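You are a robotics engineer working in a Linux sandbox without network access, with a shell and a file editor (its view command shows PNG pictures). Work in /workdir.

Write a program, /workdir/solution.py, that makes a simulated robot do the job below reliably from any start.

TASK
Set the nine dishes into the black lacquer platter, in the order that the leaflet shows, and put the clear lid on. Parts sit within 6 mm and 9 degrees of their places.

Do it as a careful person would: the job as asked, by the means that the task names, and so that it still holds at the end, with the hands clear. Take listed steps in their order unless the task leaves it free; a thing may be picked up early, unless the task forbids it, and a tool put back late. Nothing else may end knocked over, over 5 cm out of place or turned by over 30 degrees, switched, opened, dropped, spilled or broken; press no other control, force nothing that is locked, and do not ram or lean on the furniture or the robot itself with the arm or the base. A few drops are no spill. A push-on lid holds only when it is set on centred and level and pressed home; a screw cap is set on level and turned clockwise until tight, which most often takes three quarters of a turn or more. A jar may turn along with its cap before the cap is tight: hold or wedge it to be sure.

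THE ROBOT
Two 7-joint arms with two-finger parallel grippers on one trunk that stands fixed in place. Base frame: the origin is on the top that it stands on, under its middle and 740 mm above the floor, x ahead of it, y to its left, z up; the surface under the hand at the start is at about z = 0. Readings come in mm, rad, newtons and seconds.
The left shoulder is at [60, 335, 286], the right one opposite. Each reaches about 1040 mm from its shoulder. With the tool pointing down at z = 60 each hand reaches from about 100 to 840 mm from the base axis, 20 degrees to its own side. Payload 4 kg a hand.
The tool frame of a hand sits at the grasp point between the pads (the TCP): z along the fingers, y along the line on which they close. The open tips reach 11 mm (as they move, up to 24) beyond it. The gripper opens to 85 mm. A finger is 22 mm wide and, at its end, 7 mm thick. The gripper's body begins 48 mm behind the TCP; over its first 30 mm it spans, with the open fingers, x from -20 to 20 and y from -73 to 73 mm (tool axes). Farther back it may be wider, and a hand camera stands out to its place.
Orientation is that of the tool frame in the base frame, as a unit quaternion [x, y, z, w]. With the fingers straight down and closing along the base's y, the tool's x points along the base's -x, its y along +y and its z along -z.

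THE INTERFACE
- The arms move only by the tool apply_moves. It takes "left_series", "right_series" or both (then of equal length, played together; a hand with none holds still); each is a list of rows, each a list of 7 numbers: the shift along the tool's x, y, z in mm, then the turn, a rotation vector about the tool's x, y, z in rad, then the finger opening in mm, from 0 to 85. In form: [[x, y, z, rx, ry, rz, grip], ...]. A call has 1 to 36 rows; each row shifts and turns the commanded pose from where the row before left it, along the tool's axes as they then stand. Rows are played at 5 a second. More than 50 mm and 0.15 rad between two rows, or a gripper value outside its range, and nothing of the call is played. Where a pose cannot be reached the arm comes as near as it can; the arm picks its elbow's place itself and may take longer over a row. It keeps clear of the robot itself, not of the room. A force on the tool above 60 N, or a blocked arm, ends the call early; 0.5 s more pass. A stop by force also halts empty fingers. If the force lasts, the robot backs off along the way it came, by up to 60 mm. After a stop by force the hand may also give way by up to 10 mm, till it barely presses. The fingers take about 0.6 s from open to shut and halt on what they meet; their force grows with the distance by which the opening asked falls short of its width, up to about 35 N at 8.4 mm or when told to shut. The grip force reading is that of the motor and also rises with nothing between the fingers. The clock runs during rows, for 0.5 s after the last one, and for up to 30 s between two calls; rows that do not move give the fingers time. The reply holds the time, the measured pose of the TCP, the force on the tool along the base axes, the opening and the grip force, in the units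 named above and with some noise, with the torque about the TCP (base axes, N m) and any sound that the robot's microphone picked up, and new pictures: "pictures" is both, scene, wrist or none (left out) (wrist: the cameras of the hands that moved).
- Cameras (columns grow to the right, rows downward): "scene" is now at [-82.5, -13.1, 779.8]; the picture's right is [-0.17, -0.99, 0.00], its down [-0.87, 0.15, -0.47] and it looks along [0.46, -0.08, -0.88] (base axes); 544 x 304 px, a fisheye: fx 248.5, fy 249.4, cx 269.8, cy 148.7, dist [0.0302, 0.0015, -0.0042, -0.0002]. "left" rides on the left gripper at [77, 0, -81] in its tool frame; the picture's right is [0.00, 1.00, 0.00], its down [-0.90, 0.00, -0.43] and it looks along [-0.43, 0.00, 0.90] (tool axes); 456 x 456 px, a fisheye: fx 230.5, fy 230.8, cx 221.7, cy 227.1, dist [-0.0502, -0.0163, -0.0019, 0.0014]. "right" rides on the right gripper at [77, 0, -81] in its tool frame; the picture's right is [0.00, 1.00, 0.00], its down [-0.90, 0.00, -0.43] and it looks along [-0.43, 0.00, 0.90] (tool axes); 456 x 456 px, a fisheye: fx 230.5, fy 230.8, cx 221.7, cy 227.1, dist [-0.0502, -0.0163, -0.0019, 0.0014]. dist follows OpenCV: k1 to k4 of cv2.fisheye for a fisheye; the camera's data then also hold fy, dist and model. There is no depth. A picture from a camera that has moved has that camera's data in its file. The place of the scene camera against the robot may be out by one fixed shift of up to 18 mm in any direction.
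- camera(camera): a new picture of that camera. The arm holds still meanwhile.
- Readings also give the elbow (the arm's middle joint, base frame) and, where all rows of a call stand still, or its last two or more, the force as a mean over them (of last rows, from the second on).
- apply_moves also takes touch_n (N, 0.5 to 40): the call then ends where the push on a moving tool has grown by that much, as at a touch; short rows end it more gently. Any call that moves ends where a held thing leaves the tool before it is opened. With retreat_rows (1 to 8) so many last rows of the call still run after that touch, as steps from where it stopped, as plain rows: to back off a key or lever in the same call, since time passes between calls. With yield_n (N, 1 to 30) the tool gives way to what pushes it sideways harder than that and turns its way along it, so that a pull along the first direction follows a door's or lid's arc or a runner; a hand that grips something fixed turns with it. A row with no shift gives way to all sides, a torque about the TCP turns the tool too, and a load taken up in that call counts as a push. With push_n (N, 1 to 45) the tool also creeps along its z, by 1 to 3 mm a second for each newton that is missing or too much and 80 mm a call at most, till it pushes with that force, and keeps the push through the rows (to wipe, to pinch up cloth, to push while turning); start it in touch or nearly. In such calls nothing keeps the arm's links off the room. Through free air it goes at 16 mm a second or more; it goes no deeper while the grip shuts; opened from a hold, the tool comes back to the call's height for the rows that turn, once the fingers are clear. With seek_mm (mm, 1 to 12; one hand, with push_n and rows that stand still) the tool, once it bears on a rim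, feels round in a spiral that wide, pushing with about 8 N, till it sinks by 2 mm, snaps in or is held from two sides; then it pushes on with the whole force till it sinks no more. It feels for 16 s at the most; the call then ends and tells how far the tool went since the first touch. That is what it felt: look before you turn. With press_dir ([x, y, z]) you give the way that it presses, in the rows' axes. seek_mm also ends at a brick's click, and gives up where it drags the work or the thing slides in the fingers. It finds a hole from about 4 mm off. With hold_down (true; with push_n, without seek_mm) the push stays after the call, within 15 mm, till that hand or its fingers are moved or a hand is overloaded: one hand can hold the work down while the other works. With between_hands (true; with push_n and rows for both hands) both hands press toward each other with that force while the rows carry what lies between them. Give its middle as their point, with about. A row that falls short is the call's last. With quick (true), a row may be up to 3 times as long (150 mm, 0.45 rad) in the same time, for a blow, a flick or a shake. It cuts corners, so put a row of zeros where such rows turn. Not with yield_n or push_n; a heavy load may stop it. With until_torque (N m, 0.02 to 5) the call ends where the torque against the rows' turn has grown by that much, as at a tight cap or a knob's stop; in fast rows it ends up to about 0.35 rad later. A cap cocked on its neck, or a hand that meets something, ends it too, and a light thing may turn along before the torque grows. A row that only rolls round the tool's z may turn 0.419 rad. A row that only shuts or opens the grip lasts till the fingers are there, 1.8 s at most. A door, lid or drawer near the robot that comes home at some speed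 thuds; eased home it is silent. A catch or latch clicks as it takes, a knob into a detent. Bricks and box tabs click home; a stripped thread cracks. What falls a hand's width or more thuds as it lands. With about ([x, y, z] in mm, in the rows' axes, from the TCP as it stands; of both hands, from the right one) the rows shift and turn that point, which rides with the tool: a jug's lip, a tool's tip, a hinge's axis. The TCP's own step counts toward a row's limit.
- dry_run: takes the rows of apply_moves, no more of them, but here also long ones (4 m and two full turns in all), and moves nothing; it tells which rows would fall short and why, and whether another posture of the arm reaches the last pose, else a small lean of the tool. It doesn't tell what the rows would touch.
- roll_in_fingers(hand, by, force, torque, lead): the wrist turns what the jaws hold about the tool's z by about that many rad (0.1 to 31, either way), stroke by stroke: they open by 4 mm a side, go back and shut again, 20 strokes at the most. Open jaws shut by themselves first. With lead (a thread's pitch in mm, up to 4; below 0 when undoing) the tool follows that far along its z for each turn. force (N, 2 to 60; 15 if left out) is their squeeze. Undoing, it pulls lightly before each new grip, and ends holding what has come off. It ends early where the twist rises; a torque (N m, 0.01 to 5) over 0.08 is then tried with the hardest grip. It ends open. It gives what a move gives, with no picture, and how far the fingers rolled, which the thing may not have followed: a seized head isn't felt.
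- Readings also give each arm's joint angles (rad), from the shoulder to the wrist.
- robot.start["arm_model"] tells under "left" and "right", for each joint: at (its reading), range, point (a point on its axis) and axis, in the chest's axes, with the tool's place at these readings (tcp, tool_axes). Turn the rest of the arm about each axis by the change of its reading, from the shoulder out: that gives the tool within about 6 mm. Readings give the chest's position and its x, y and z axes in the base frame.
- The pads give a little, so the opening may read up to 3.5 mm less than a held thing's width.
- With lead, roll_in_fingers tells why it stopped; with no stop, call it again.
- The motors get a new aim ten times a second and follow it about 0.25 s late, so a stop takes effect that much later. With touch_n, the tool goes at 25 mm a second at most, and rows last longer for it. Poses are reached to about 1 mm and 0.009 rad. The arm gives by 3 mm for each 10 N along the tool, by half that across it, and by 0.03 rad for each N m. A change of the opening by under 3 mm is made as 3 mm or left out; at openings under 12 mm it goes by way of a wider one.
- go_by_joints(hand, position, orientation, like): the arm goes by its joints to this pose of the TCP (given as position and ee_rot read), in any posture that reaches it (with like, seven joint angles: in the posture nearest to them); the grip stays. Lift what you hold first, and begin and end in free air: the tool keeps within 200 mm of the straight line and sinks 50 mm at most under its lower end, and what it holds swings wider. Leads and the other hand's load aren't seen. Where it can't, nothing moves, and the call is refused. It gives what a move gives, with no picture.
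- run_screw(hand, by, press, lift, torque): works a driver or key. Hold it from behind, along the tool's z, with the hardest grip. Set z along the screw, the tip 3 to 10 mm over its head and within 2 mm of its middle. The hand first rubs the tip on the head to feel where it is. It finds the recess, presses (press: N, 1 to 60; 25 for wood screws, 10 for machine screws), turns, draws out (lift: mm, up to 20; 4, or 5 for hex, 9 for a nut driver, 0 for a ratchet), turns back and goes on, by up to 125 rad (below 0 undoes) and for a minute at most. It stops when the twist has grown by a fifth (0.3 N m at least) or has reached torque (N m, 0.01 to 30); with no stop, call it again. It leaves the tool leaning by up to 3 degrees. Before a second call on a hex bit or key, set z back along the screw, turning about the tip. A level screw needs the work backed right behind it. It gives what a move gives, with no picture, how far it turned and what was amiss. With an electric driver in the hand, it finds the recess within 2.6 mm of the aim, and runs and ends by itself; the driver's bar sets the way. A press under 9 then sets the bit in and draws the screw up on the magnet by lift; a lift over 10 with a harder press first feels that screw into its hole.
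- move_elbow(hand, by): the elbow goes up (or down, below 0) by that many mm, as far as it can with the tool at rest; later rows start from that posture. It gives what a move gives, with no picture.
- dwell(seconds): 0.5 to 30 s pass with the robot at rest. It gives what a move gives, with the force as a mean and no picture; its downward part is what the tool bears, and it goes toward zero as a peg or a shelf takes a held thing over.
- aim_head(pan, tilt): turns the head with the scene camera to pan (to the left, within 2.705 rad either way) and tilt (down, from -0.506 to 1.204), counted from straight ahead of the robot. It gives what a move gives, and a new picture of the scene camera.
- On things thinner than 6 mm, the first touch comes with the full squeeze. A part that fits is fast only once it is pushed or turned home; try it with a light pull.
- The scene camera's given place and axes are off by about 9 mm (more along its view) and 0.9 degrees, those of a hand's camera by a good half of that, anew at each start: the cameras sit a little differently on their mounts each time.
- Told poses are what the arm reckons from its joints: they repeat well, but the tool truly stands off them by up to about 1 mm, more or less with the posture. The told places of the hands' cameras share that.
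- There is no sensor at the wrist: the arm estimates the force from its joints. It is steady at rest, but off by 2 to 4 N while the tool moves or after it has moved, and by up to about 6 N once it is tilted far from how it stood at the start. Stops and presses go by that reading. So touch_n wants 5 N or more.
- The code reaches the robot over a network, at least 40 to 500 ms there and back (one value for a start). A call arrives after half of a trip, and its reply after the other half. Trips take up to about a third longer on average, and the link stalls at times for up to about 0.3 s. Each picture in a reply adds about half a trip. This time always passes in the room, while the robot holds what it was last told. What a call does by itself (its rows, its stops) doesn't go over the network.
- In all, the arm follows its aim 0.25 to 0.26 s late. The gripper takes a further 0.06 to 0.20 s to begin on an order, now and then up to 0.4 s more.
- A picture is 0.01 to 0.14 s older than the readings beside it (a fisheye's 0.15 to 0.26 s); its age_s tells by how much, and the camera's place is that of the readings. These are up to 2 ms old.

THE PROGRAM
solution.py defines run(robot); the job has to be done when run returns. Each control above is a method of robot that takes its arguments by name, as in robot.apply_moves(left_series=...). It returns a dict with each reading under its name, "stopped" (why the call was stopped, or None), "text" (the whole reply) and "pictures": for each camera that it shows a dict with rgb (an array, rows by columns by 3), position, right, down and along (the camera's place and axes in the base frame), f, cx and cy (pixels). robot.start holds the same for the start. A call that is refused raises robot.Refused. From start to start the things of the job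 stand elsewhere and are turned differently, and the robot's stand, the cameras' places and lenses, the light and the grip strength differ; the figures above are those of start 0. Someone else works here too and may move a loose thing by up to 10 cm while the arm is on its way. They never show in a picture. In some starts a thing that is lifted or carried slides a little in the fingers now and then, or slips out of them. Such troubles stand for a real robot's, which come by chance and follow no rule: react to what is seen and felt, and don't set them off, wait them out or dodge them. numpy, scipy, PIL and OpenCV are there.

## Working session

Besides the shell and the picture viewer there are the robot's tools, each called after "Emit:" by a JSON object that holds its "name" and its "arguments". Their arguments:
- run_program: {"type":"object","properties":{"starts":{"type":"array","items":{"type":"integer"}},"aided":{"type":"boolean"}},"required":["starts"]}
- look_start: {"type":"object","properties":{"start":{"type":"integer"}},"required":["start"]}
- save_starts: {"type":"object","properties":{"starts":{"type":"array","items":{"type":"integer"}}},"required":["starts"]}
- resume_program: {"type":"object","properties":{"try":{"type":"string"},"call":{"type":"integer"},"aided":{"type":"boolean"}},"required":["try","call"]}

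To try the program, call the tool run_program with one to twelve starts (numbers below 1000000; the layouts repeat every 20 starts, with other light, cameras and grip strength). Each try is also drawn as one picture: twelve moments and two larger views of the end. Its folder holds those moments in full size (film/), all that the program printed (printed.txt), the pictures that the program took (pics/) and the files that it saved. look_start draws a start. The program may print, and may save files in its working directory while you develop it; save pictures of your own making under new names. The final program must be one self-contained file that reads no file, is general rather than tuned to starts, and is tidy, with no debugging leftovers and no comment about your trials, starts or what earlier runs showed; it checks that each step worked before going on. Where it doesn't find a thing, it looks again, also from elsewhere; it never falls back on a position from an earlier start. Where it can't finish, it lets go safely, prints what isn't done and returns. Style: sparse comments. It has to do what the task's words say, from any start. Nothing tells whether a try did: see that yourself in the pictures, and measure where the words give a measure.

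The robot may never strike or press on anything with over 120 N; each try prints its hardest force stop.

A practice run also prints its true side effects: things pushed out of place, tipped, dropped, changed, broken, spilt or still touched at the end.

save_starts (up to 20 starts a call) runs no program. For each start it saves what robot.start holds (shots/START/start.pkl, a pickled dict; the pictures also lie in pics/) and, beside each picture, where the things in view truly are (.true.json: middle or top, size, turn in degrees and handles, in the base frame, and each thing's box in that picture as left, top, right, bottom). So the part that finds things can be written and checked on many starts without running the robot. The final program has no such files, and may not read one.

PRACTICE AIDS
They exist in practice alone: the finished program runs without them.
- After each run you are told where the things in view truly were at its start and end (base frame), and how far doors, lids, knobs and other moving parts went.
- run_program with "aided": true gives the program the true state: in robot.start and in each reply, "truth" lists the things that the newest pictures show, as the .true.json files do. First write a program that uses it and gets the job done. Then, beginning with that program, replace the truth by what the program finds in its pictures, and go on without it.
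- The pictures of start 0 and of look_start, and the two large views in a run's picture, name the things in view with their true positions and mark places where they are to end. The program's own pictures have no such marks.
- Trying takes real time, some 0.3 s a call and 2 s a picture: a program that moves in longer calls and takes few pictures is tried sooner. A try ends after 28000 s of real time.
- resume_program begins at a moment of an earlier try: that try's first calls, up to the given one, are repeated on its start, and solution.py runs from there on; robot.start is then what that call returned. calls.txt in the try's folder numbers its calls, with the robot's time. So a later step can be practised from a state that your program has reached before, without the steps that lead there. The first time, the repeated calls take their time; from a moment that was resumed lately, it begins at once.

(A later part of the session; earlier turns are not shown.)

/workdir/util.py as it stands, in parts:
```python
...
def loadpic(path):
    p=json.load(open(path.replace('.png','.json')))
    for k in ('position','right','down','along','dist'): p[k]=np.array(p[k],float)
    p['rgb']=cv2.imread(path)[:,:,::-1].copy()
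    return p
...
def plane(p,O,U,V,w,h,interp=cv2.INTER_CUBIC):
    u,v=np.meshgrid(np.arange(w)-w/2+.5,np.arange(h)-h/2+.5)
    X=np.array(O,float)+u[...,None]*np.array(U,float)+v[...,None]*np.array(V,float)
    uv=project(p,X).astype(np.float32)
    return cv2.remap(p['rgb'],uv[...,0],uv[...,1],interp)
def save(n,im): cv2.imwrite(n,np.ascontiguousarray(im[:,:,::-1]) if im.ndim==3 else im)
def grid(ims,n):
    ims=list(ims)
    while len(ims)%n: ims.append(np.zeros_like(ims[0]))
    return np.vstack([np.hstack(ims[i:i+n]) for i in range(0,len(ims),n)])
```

View /workdir/v/leaf.png

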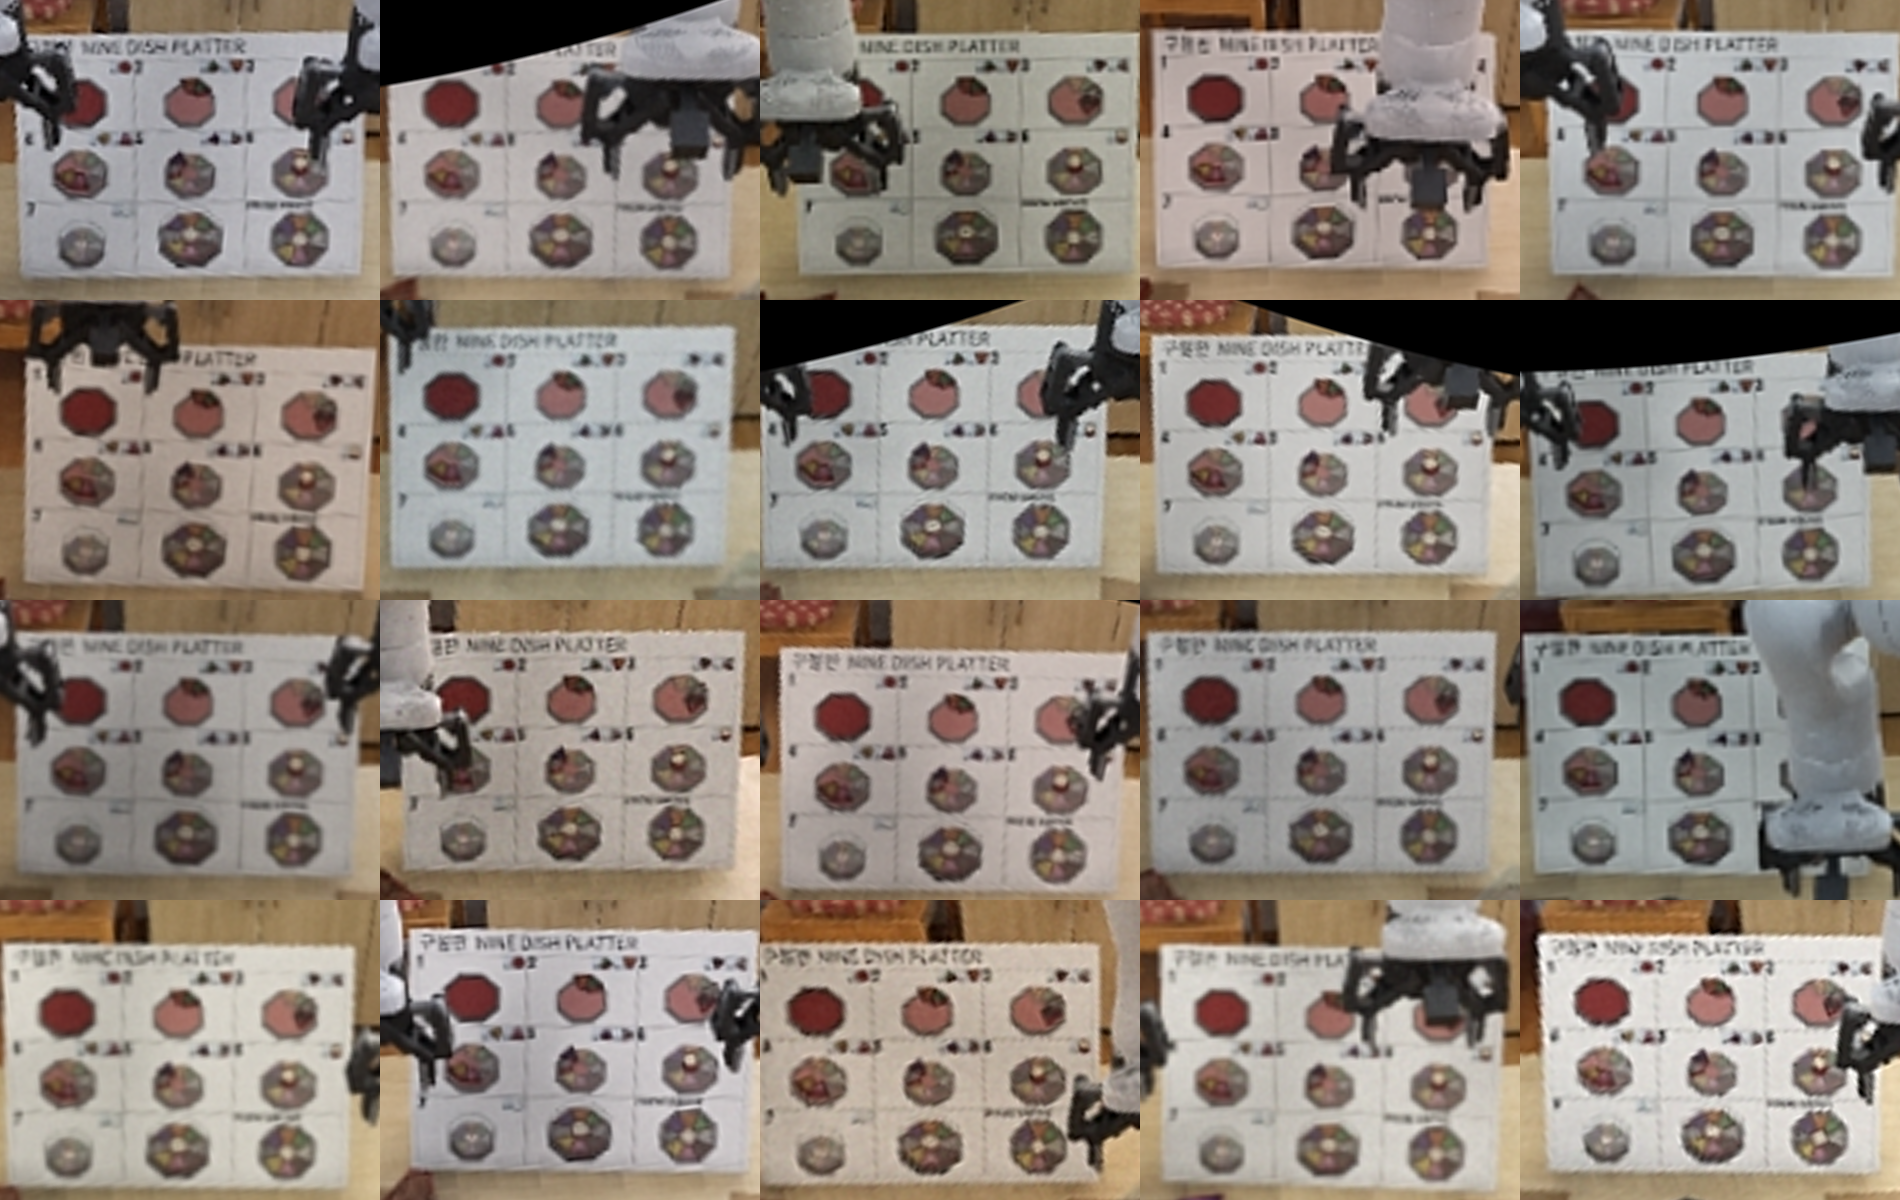

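View /workdir/v/sc0.png

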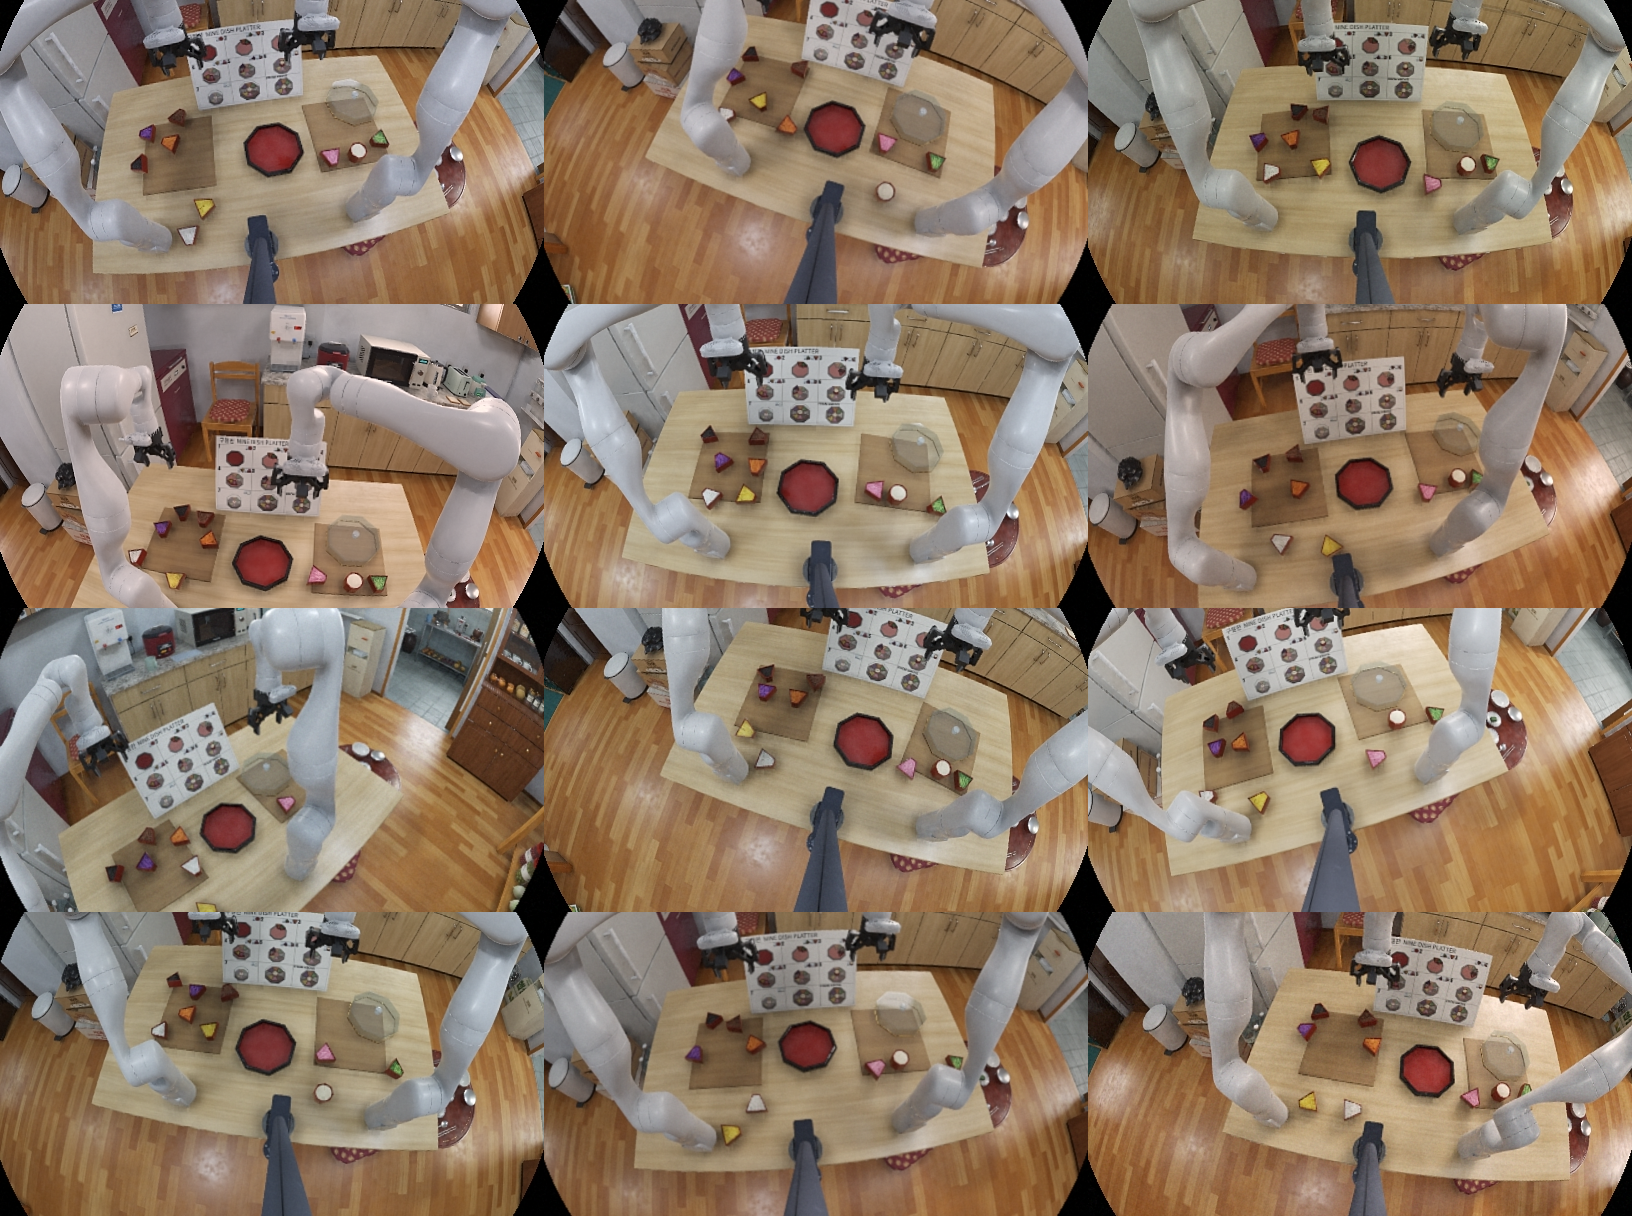

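```bash
cd /workdir; cat > solution.py <<'E'
import numpy as np
from scipy.spatial.transform import Rotation as Rot

def down(yaw):
    return Rot.from_euler('z',yaw)*Rot.from_quat([0,1,0,0])

class H:
    def __init__(s,robot,side):
        s.r=robot;s.side=side
        s.p=np.array(robot.start[side+'_position']);s.R=Rot.from_quat(robot.start[side+'_ee_rot']);s.g=85
    def go(s,p,R,g=None,**kw):
        p=np.array(p,float)
        if g is not None: s.g=g
        rv=(s.R.inv()*R).as_rotvec()
        n=int(max(1,np.ceil(np.linalg.norm(p-s.p)/40),np.ceil(np.linalg.norm(rv)/0.14)))
        rows=[];Rc=s.R
        for i in range(n):
            rows.append(list(Rc.inv().apply((p-s.p)/n))+list(rv/n)+[s.g]);Rc=Rc*Rot.from_rotvec(rv/n)
        for i in range(0,n,36):
            o=s.r.apply_moves(**{s.side+'_series':rows[i:i+36]},**kw)
        s.p=p;s.R=R
        print(s.side,p.round(1),o[s.side+'_position'],o['stopped'],o[s.side+'_joint angles'],o['clock'])
        return o
CAM=np.array([77,0,-81.])
def run(robot):
    T={t['name']:t for t in robot.start['truth']}
    print(robot.start['truth'][:2])
    L=H(robot,'left');R=H(robot,'right')
    L.go([380,300,300],down(0))
    c=np.array(T['platter leaflet']['centre'])
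    up=np.array([193,0,265.]);up/=np.linalg.norm(up);nrm=np.array([-up[2],0,up[0]])
    Q=Rot.from_euler('y',-0.6)*down(0)
    for v in (115,25,-55):
        for u in (135,0,-135):
            cam=c+up*v+np.array([0,u,0])+nrm*165
            o=R.go(cam-Q.apply(CAM),Q)
            o=robot.camera(camera='right')
    print(o['text'])
    R.go([300,-200,250],down(0))
    for name,h in (('lacquer platter',120),('pickled radish dish',90),('pancake dish',100),('cucumber dish',90),('platter lid',150)):
        c=T[name]['centre']
        R.go([c[0]+30,c[1],200],down(0))
        R.go([c[0]+30,c[1],h],down(0))
        o=robot.camera(camera='right')
        R.go([c[0]+30,c[1],200],down(0))
    for name,h in (('carrot dish',90),('beef dish',90),('red cabbage dish',90),('mushroom dish',90),('egg yolk dish',90),('egg white dish',90)):
        c=T[name]['centre']
        L.go([c[0]+30,c[1],200],down(0))
        L.go([c[0]+30,c[1],h],down(0))
        o=robot.camera(camera='left')
        o=L.go([c[0]+30,c[1],200],down(0))
    print(o['text'])
E
```

```text
(no output)
```

Emit:
{"name": "run_program", "arguments": {"starts": [0], "aided": true}}

```text
start 0: the program ran to its end; ended at 75 s after 64 calls; force stops 0; side effects: none; picture: runs/003_start0/film.png
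truly, at the start (base frame, mm): lacquer platter middle [317.0, -90.0, 12.0], turned 2.0 degrees; carrot dish middle [394.0, 279.0, 25.0], turned 161.0 degrees; cucumber dish middle [278.0, -472.0, 25.0], turned -174.0 degrees; egg white dish middle [56.0, 219.0, 17.0], turned -86.0 degrees; beef dish middle [505.0, 243.0, 25.0], turned 60.0 degrees; pickled radish dish middle [238.0, -276.0, 25.0], turned -89.0 degrees; egg yolk dish middle [146.0, 156.0, 17.0], turned 18.0 degrees; mushroom dish middle [324.0, 401.0, 23.0], turned -174.0 degrees; red cabbage dish middle [451.0, 376.0, 25.0], turned 176.0 degrees; pancake dish middle [239.0, -369.0, 32.0], turned -89.0 degrees; platter lid middle [462.0, -432.0, 41.0], turned -172.0 degrees; first platter board middle [360.0, 255.0, 4.0], turned -90.0 degrees; platter leaflet middle [635.0, -40.0, 133.0], turned -90.0 degrees; second platter board middle [347.0, -368.0, 4.0], turned -89.0 degrees
truly, at the end (base frame, mm): lacquer platter middle [317.0, -90.0, 12.0], turned 2.0 degrees; carrot dish middle [394.0, 279.0, 25.0], turned 161.0 degrees; cucumber dish middle [278.0, -472.0, 25.0], turned -174.0 degrees; egg white dish middle [56.0, 219.0, 17.0], turned -86.0 degrees; beef dish middle [505.0, 243.0, 25.0], turned 60.0 degrees; pickled radish dish middle [238.0, -276.0, 25.0], turned -89.0 degrees; egg yolk dish middle [146.0, 156.0, 17.0], turned 18.0 degrees; mushroom dish middle [324.0, 401.0, 23.0], turned -174.0 degrees; red cabbage dish middle [451.0, 376.0, 25.0], turned 176.0 degrees; pancake dish middle [239.0, -369.0, 32.0], turned -89.0 degrees; platter lid middle [462.0, -432.0, 41.0], turned -172.0 degrees; second platter board middle [347.0, -368.0, 4.0], turned -89.0 degrees; first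 platter board middle [360.0, 255.0, 4.0], turned -90.0 degrees; platter leaflet middle [635.0, -40.0, 133.0], turned -90.0 degrees

left [424. 279. 200.] [423.5, 279.1, 200.4] None [-0.393, 0.342, -0.682, 1.906, 0.258, 0.979, 2.735] 51.1
left [535. 243. 200.] [535.1, 243.0, 199.9] None [-0.204, 0.592, -0.623, 1.524, 0.365, 1.147, 2.653] 52.5
left [535. 243.  90.] [535.1, 242.7, 90.0] None [-0.15, 0.733, -0.529, 1.667, 0.457, 0.869, 2.574] 53.6
left [535. 243. 200.] [535.3, 243.7, 200.9] None [-0.204, 0.586, -0.62, 1.525, 0.361, 1.143, 2.656] 55.0
left [481. 376. 200.] [480.5, 376.0, 200.7] None [-0.572, 0.464, -0.658, 1.731, 0.319, 1.052, 2.948] 56.5
left [481. 376.  90.] [481.3, 375.6, 90.3] None [-0.489, 0.639, -0.555, 1.876, 0.471, 0.761, 2.815] 57.8
left [481. 376. 200.] [480.8, 375.8, 201.0] None [-0.583, 0.469, -0.679, 1.731, 0.333, 1.056, 2.934] 59.0
left [354. 401. 200.] [353.7, 401.2, 200.7] None [-1.223, 0.344, -1.223, 2.08, 0.394, 0.972, 2.932] 60.3
left [354. 401.  90.] [353.7, 400.5, 90.3] None [-0.925, 0.574, -0.935, 2.251, 0.768, 0.679, 2.573] 61.5
left [354. 401. 200.] [353.6, 400.8, 200.0] None [-1.276, 0.436, -1.363, 2.08, 0.506, 1.023, 2.796] 62.7
left [176. 156. 200.] [175.4, 156.4, 200.3] None [-1.288, 0.101, -2.264, 2.309, 0.108, 0.902, 2.096] 64.9
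left [176. 156.  90.] [176.8, 155.6, 90.4] None [-1.625, -0.311, -2.358, 2.527, -0.522, 0.443, 2.866] 66.4
left [176. 156. 200.] [176.5, 156.2, 200.4] None [-1.21, 0.113, -2.19, 2.311, 0.117, 0.899, 2.086] 67.9
left [ 86. 219. 200.] [104.4, 206.5, 200.7] None [-1.25, 0.351, -2.588, 2.466, 0.222, 0.986, 1.653] 69.1
left [ 86. 219.  90.] [105.1, 205.9, 174.5] None [-1.096, 0.297, -2.423, 2.531, 0.258, 0.855, 1.62] 70.0
left [ 86. 219. 200.] [105.5, 206.1, 285.0] None [0.356, 1.045, -2.627, 2.225, 0.463, 1.866, 0.066] 75.0
clock: 75.0
left_position: [105.5, 206.1, 285.0]
left_ee_rot: [0.001, 1.0, -0.001, -0.001]
left_contact_force: [-1.5, 1.6, 0.6]
left_wrist_torque: [-0.05, -0.06, -0.1]
left_grip_width: 85.1
left_grip_force: 0.1
left_joint angles: [0.356, 1.045, -2.627, 2.225, 0.463, 1.866, 0.066]
left_elbow: [406.0, 220.0, 500.0]
right_position: [492.5, -432.7, 208.7]
right_ee_rot: [0.001, 1.0, 0.0, 0.0]
right_contact_force: [0.3, -0.2, 1.1]
right_wrist_torque: [0.05, 0.13, -0.01]
right_grip_width: 85.1
right_grip_force: 0.0
right_joint angles: [2.101, -0.806, 1.758, 1.691, 0.813, 1.353, 2.651]
right_elbow: [223.0, -580.9, 581.9]
left joints allow a turn about the tool's z of: [0.349, 0.0]
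chest position: [-0.2, -0.1, 285.7]
chest axes: [[1.0, 0.0, 0.0], [0.0, 1.0, 0.0], [0.0, 0.0, 1.0]]
head pan, tilt: [-0.166, 1.084]
```

```bash
cd /workdir; ls runs/003_start0 runs/003_start0/pics runs/003_start0/film; head -c 5000 runs/003_start0/printed.txt; head -20 runs/003_start0/calls.txt | cut -c1-300; python3 -c "
from util import *
import glob
fs=sorted(glob.glob('runs/003_start0/pics/*.png'))
print(fs)
fs=[f for f in fs if '000_' not in f]
up=np.array([193,0,265.]);up/=np.linalg.norm(up)
c=np.array([635,-40,133.])
ims=[];i=0
for v in (95,0,-95):
  for u in (135,0,-135):
    p=loadpic(fs[i]);i+=1
    ims.append(plane(p,c+up*v+[0,u,0],[0,-.28,0],-up*.28,600,450))
save('v/leaf.png',grid(ims,3))
save('v/close.png',grid([loadpic(f)['rgb'] for f in fs[9:]],4))
"
```

```text
runs/003_start0:
calls.txt
film
film.png
pics
printed.txt
solution.py

runs/003_start0/film:
00_0s.png
01_7s.png
02_18s.png
03_24s.png
04_30s.png
05_35s.png
06_46s.png
07_52s.png
08_58s.png
09_65s.png
10_75s.png
11_75s.png

runs/003_start0/pics:
000_left.json
000_left.png
000_right.json
000_right.png
000_scene.json
000_scene.png
003_right.json
003_right.png
006_right.json
006_right.png
008_right.json
008_right.png
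010_right.json
010_right.png
013_right.json
013_right.png
015_right.json
015_right.png
017_right.json
017_right.png
020_right.json
020_right.png
022_right.json
022_right.png
027_right.json
027_right.png
032_right.json
032_right.png
037_right.json
037_right.png
042_right.json
042_right.png
047_right.json
047_right.png
051_left.json
051_left.png
056_left.json
056_left.png
061_left.json
061_left.png
065_left.json
065_left.png
070_left.json
070_left.png
075_left.json
075_left.png
[{'name': 'lacquer platter', 'centre': [317.0, -90.0, 12.0], 'size': [198.0, 198.0, 24.0], 'yaw': 2.0, 'tilt': 0, 'foot_top_z': [0.0, 24.0]}, {'name': 'carrot dish', 'centre': [394.0, 279.0, 25.0], 'size': [70.0, 56.0, 34.0], 'yaw': 161.0, 'tilt': 0, 'foot_top_z': [8.0, 42.0]}]
left [380. 300. 300.] [379.9, 300.7, 300.5] None [-0.543, 0.086, -0.675, 1.813, 0.052, 1.258, 2.995] 1.6
right [678.6  95.  299.7] [678.9, 93.8, 300.5] None [0.569, 0.852, -0.536, 0.833, 0.909, 1.211, 2.079] 4.8
right [678.6 -40.  299.7] [678.9, -39.8, 299.5] None [0.272, 0.642, -0.569, 1.251, 0.862, 0.979, 2.096] 7.0
right [ 678.6 -175.   299.7] [678.9, -175.1, 299.3] None [-0.063, 0.513, -0.627, 1.485, 0.777, 0.789, 2.281] 9.2
right [625.6  95.  227. ] [626.0, 95.2, 226.4] None [0.59, 0.803, -0.49, 1.176, 0.983, 1.026, 1.803] 11.4
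right [625.6 -40.  227. ] [625.3, -39.9, 227.0] None [0.325, 0.6, -0.496, 1.56, 0.991, 0.782, 1.815] 12.9
right [ 625.6 -175.   227. ] [626.2, -175.4, 226.8] None [0.009, 0.471, -0.517, 1.784, 0.956, 0.565, 1.991] 14.4
right [578.5  95.  162.3] [579.1, 95.4, 161.9] None [0.648, 0.805, -0.442, 1.395, 1.087, 0.906, 1.553] 16.7
right [578.5 -40.  162.3] [578.8, -40.4, 162.4] None [0.433, 0.613, -0.396, 1.773, 1.187, 0.651, 1.491] 18.2
right [ 578.5 -175.   162.3] [578.9, -174.1, 162.5] None [0.187, 0.476, -0.318, 2.012, 1.319, 0.394, 1.522] 20.4
taken
right [ 300. -200.  250.] [300.2, -200.0, 250.6] None [-0.771, 0.044, -1.276, 2.044, 0.049, 1.084, 2.615] 23.6
right [347. -90. 200.] [348.2, -89.8, 199.7] None [-0.021, 0.466, -0.993, 1.873, 0.449, 1.049, 1.984] 25.1
right [347. -90. 120.] [347.0, -90.2, 120.4] None [0.087, 0.586, -0.862, 2.0, 0.606, 0.831, 1.845] 26.1
right [347. -90. 200.] [347.0, -89.7, 200.5] None [-0.028, 0.459, -0.998, 1.881, 0.449, 1.04, 1.984] 27.1
right [ 268. -276.  200.] [268.6, -275.9, 200.3] None [-0.813, -0.101, -0.951, 2.295, -0.108, 0.904, 3.072] 29.5
right [ 268. -276.   90.] [268.9, -275.7, 89.4] None [-0.279, 0.325, -0.641, 2.512, 0.489, 0.41, 2.351] 30.9
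right [ 268. -276.  200.] [268.7, -276.1, 199.8] None [-0.712, -0.087, -0.873, 2.297, -0.084, 0.901, 3.033] 32.3
right [ 269. -369.  200.] [269.7, -369.0, 200.0] None [0.929, -0.197, 0.983, 2.344, 0.204, 0.918, 3.061] 34.9
right [ 269. -369.  100.] [269.3, -368.7, 108.3] None [2.08, -0.264, 2.211, 2.532, 0.456, 0.494, 2.88] 36.9
right [ 269. -369.  200.] [270.2, -369.8, 208.6] None [1.192, -0.344, 1.096, 2.327, 0.363, 1.005, 2.817] 38.9
right [ 308. -472.  200.] [308.9, -472.5, 208.4] None [1.422, -0.668, 1.386, 2.152, 0.698, 1.227, 2.779] 40.1
right [ 308. -472.   90.] [308.5, -471.4, 98.0] None [1.653, -0.833, 1.71, 2.342, 1.058, 0.997, 2.496] 41.2
right [ 308. -472.  200.] [308.3, -471.7, 208.7] None [1.435, -0.702, 1.354, 2.159, 0.728, 1.255, 2.728] 42.5
right [ 492. -432.  200.] [492.6, -432.6, 208.9] None [2.103, -0.801, 1.763, 1.691, 0.808, 1.349, 2.655] 44.8
right [ 492. -432.  150.] [492.8, -432.6, 159.4] None [2.126, -0.869, 1.819, 1.768, 0.894, 1.255, 2.59] 46.5
right [ 492. -432.  200.] [492.4, -432.7, 209.1] None [2.101, -0.805, 1.758, 1.691, 0.812, 1.353, 2.651] 47.6
left [424. 279. 200.] [424.0, 278.6, 200.5] None [-0.368, 0.342, -0.653, 1.899, 0.246, 0.984, 2.747] 48.8
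left [424. 279.  90.] [423.1, 278.6, 90.3] None [-0.251, 0.541, -0.531, 2.061, 0.442, 0.653, 2.567] 49.9
left [424. 279. 200.] [423.5, 279.1, 200.4] None [-0.393, 0.342, -0.682, 1.906, 0.258, 0.979, 2.735] 51.1
left [535. 243. 200.] [535.1, 243.0, 199.9] None [-0.204, 0.592, -0.623, 1.524, 0.365, 1.147, 2.653] 52.5
left [535. 243.  90.] [535.1, 242.7, 90.0] None [-0.15, 0.733, -0.529, 1.667, 0.457, 0.869, 2.574] 53.6
left [535. 243. 200.] [535.3, 243.7, 200.9] None [-0.204, 0.586, -0.62, 1.525, 0.361, 1.143, 2.656] 55.0
left [481. 376. 200.] [480.5, 376.0, 200.7] None [-0.572, 0.464, -0.658, 1.731, 0.319, 1.052, 2.948] 56.5
left [481. 376.  90.] [481.3, 375.6, 90.3] None [-0.489, 0.639, -0.555, 1.876, 0.471, 0.761, 2.815] 57.8
left [481. 376. 200.] [480.8, 375.8, 201.0] None [-0.583, 0.469, -0.679, 1.731, 0.333, 1.056, 2.934] 59.0
left [354. 401. 200.] [353.7, 401.2, 200.7] None [-1.223, 0.344, -1.223, 2.08, 0.394, 0.972, 2.932] 60.3
left [354. 401.  90.] [353.7, 400.5, 90.3] None [-0.925, 0.574, -0.935, 2.251, 0.768, 0.679, 2.573] 61.5
left [354. 401. 200.] [353.6, 400.8, 200.0] None [-1.276, 0.436, -1.363, 2.08, 0.506, 1.023, 2.796] 62.7
left [176. 156. 200.] [175.4, 156.4, 200.3] None [-1.288, 0.101, -2.264, 2.309, 0.108, 0.902, 2.096] 64.9
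left [176. 156.  90.] [176.8, 155.6, 90.4] None [-1.625, -0.311, -2.358, 2.527, -0.522, 0.443, 2.866] 66.4
left [176. 156. 200.] [176.5, 156.2, 200.4] None [-1.21, 0.113, -2.19, 2.311, 0.117, 0.899, 2.086] 67.9
left [ 86. 219. 200.] [104.4, 206.5, 200.7] None [-1.25, 0.351, -2.588, 2.466, 0.222, 0.986, 1.653] 69.1
left [ 86. 219.  90.] [105.1, 205.9, 174.5] None [-1.096, 0.297, -2.423, 2.531, 0.258, 0.855, 1.62] 70.0
left [ 86. 219. 200.] [105.5, 206.1, 285.0] None [0.356, 1.045, -2.627, 2.225, 0.463, 1.1 1.6 s apply_moves
2 4.8 s apply_moves
3 4.9 s camera
4 7.0 s apply_moves
5 7.1 s camera
6 9.2 s apply_moves
7 9.3 s camera
8 11.4 s apply_moves
9 11.5 s camera
10 12.9 s apply_moves
11 12.9 s camera
12 14.4 s apply_moves
13 14.5 s camera
14 16.7 s apply_moves
15 16.7 s camera
16 18.2 s apply_moves
17 18.3 s camera
18 20.4 s apply_moves
19 20.5 s camera
20 23.6 s apply_moves
['runs/003_start0/pics/000_left.png', 'runs/003_start0/pics/000_right.png', 'runs/003_start0/pics/000_scene.png', 'runs/003_start0/pics/003_right.png', 'runs/003_start0/pics/006_right.png', 'runs/003_start0/pics/008_right.png', 'runs/003_start0/pics/010_right.png', 'runs/003_start0/pics/013_right.png', 'runs/003_start0/pics/015_right.png', 'runs/003_start0/pics/017_right.png', 'runs/003_start0/pics/020_right.png', 'runs/003_start0/pics/022_right.png', 'runs/003_start0/pics/027_right.png', 'runs/003_start0/pics/032_right.png', 'runs/003_start0/pics/037_right.png', 'runs/003_start0/pics/042_right.png', 'runs/003_start0/pics/047_right.png', 'runs/003_start0/pics/051_left.png', 'runs/003_start0/pics/056_left.png', 'runs/003_start0/pics/061_left.png', 'runs/003_start0/pics/065_left.png', 'runs/003_start0/pics/070_left.png', 'runs/003_start0/pics/075_left.png']
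```

View /workdir/v/leaf.png

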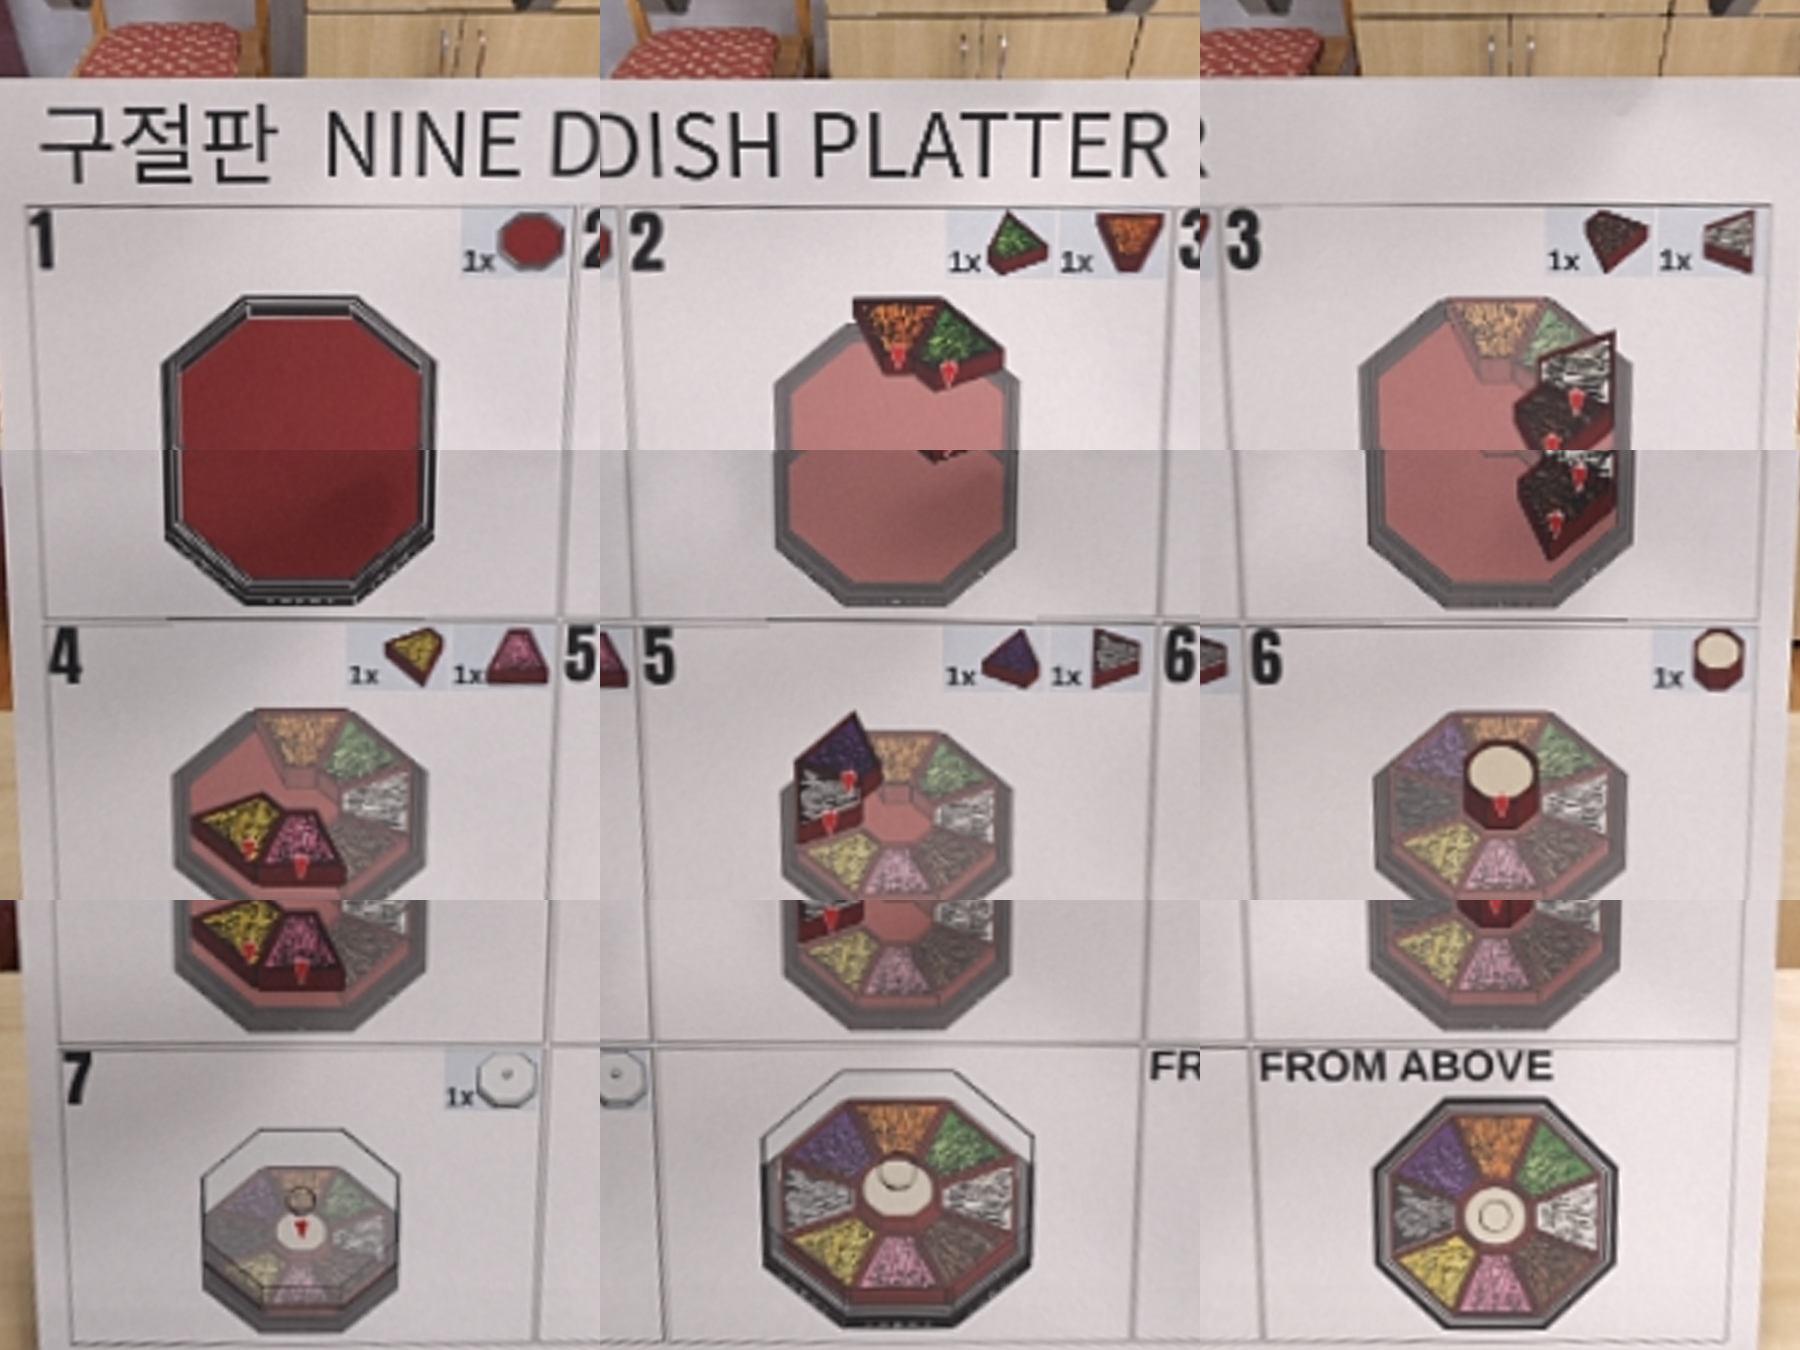

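View /workdir/v/close.png

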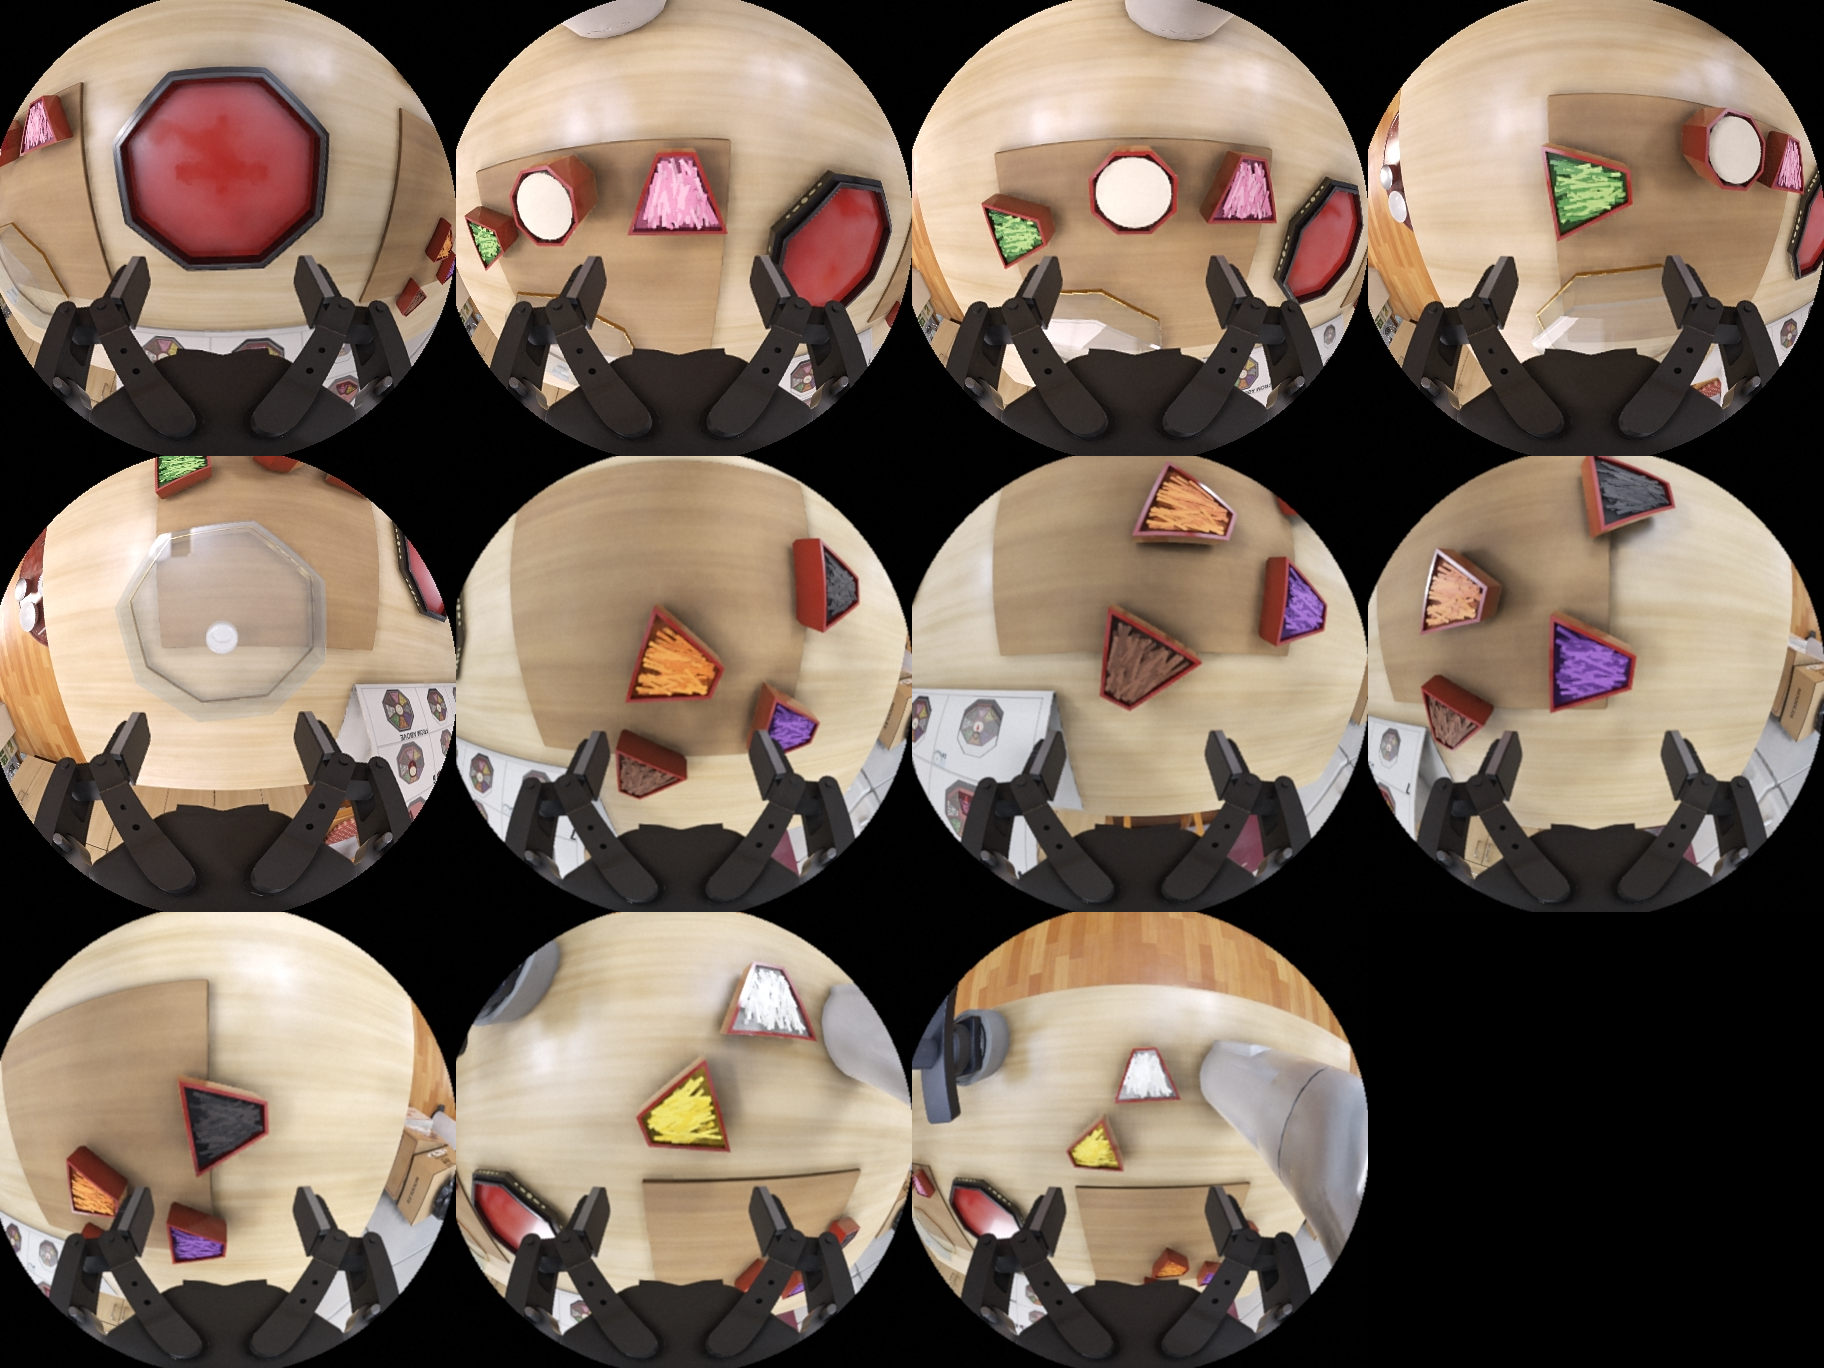

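View /workdir/runs/003_start0/film.png

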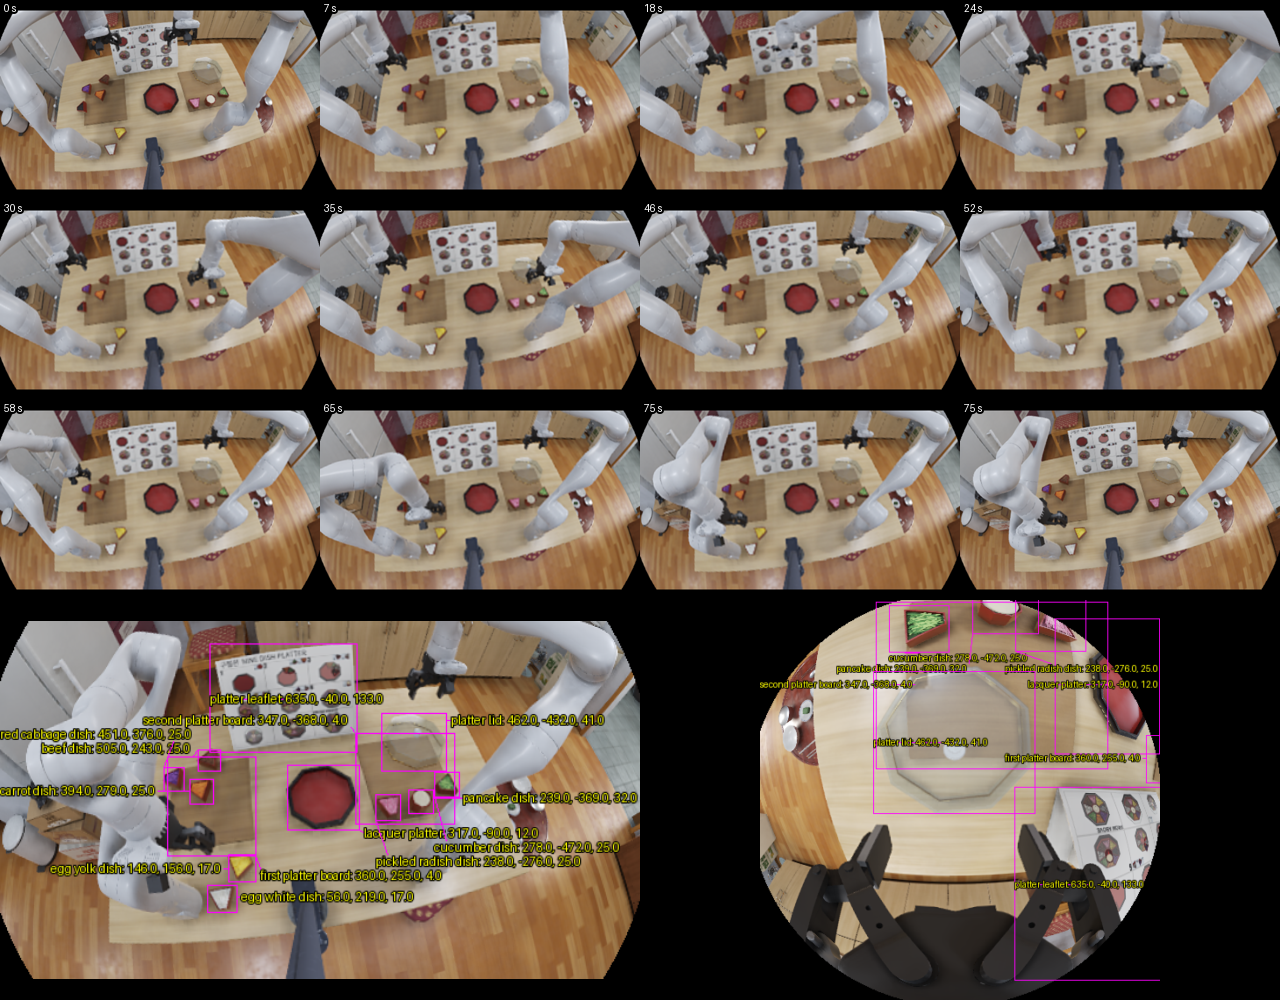

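```bash
cd /workdir; python3 -c "
from util import *
def z(f,x0,y0,w,h,k):
    im=loadpic('runs/003_start0/pics/'+f)['rgb'][y0:y0+h,x0:x0+w]
    return cv2.resize(im,None,fx=k,fy=k,interpolation=cv2.INTER_CUBIC)
a=z('027_right.png',100,50,240,240,3)
b=z('032_right.png',10,130,240,120,6)
c=z('032_right.png',300,150,156,180,4)
d=z('047_right.png',100,50,240,240,3)
save('v/z1.png',np.vstack([np.hstack([a,d]),b]))
save('v/z2.png',np.hstack([c,z('037_right.png',300,150,156,180,4),z('027_right.png',0,150,156,180,4)]))
"
```

```text
(no output)
```

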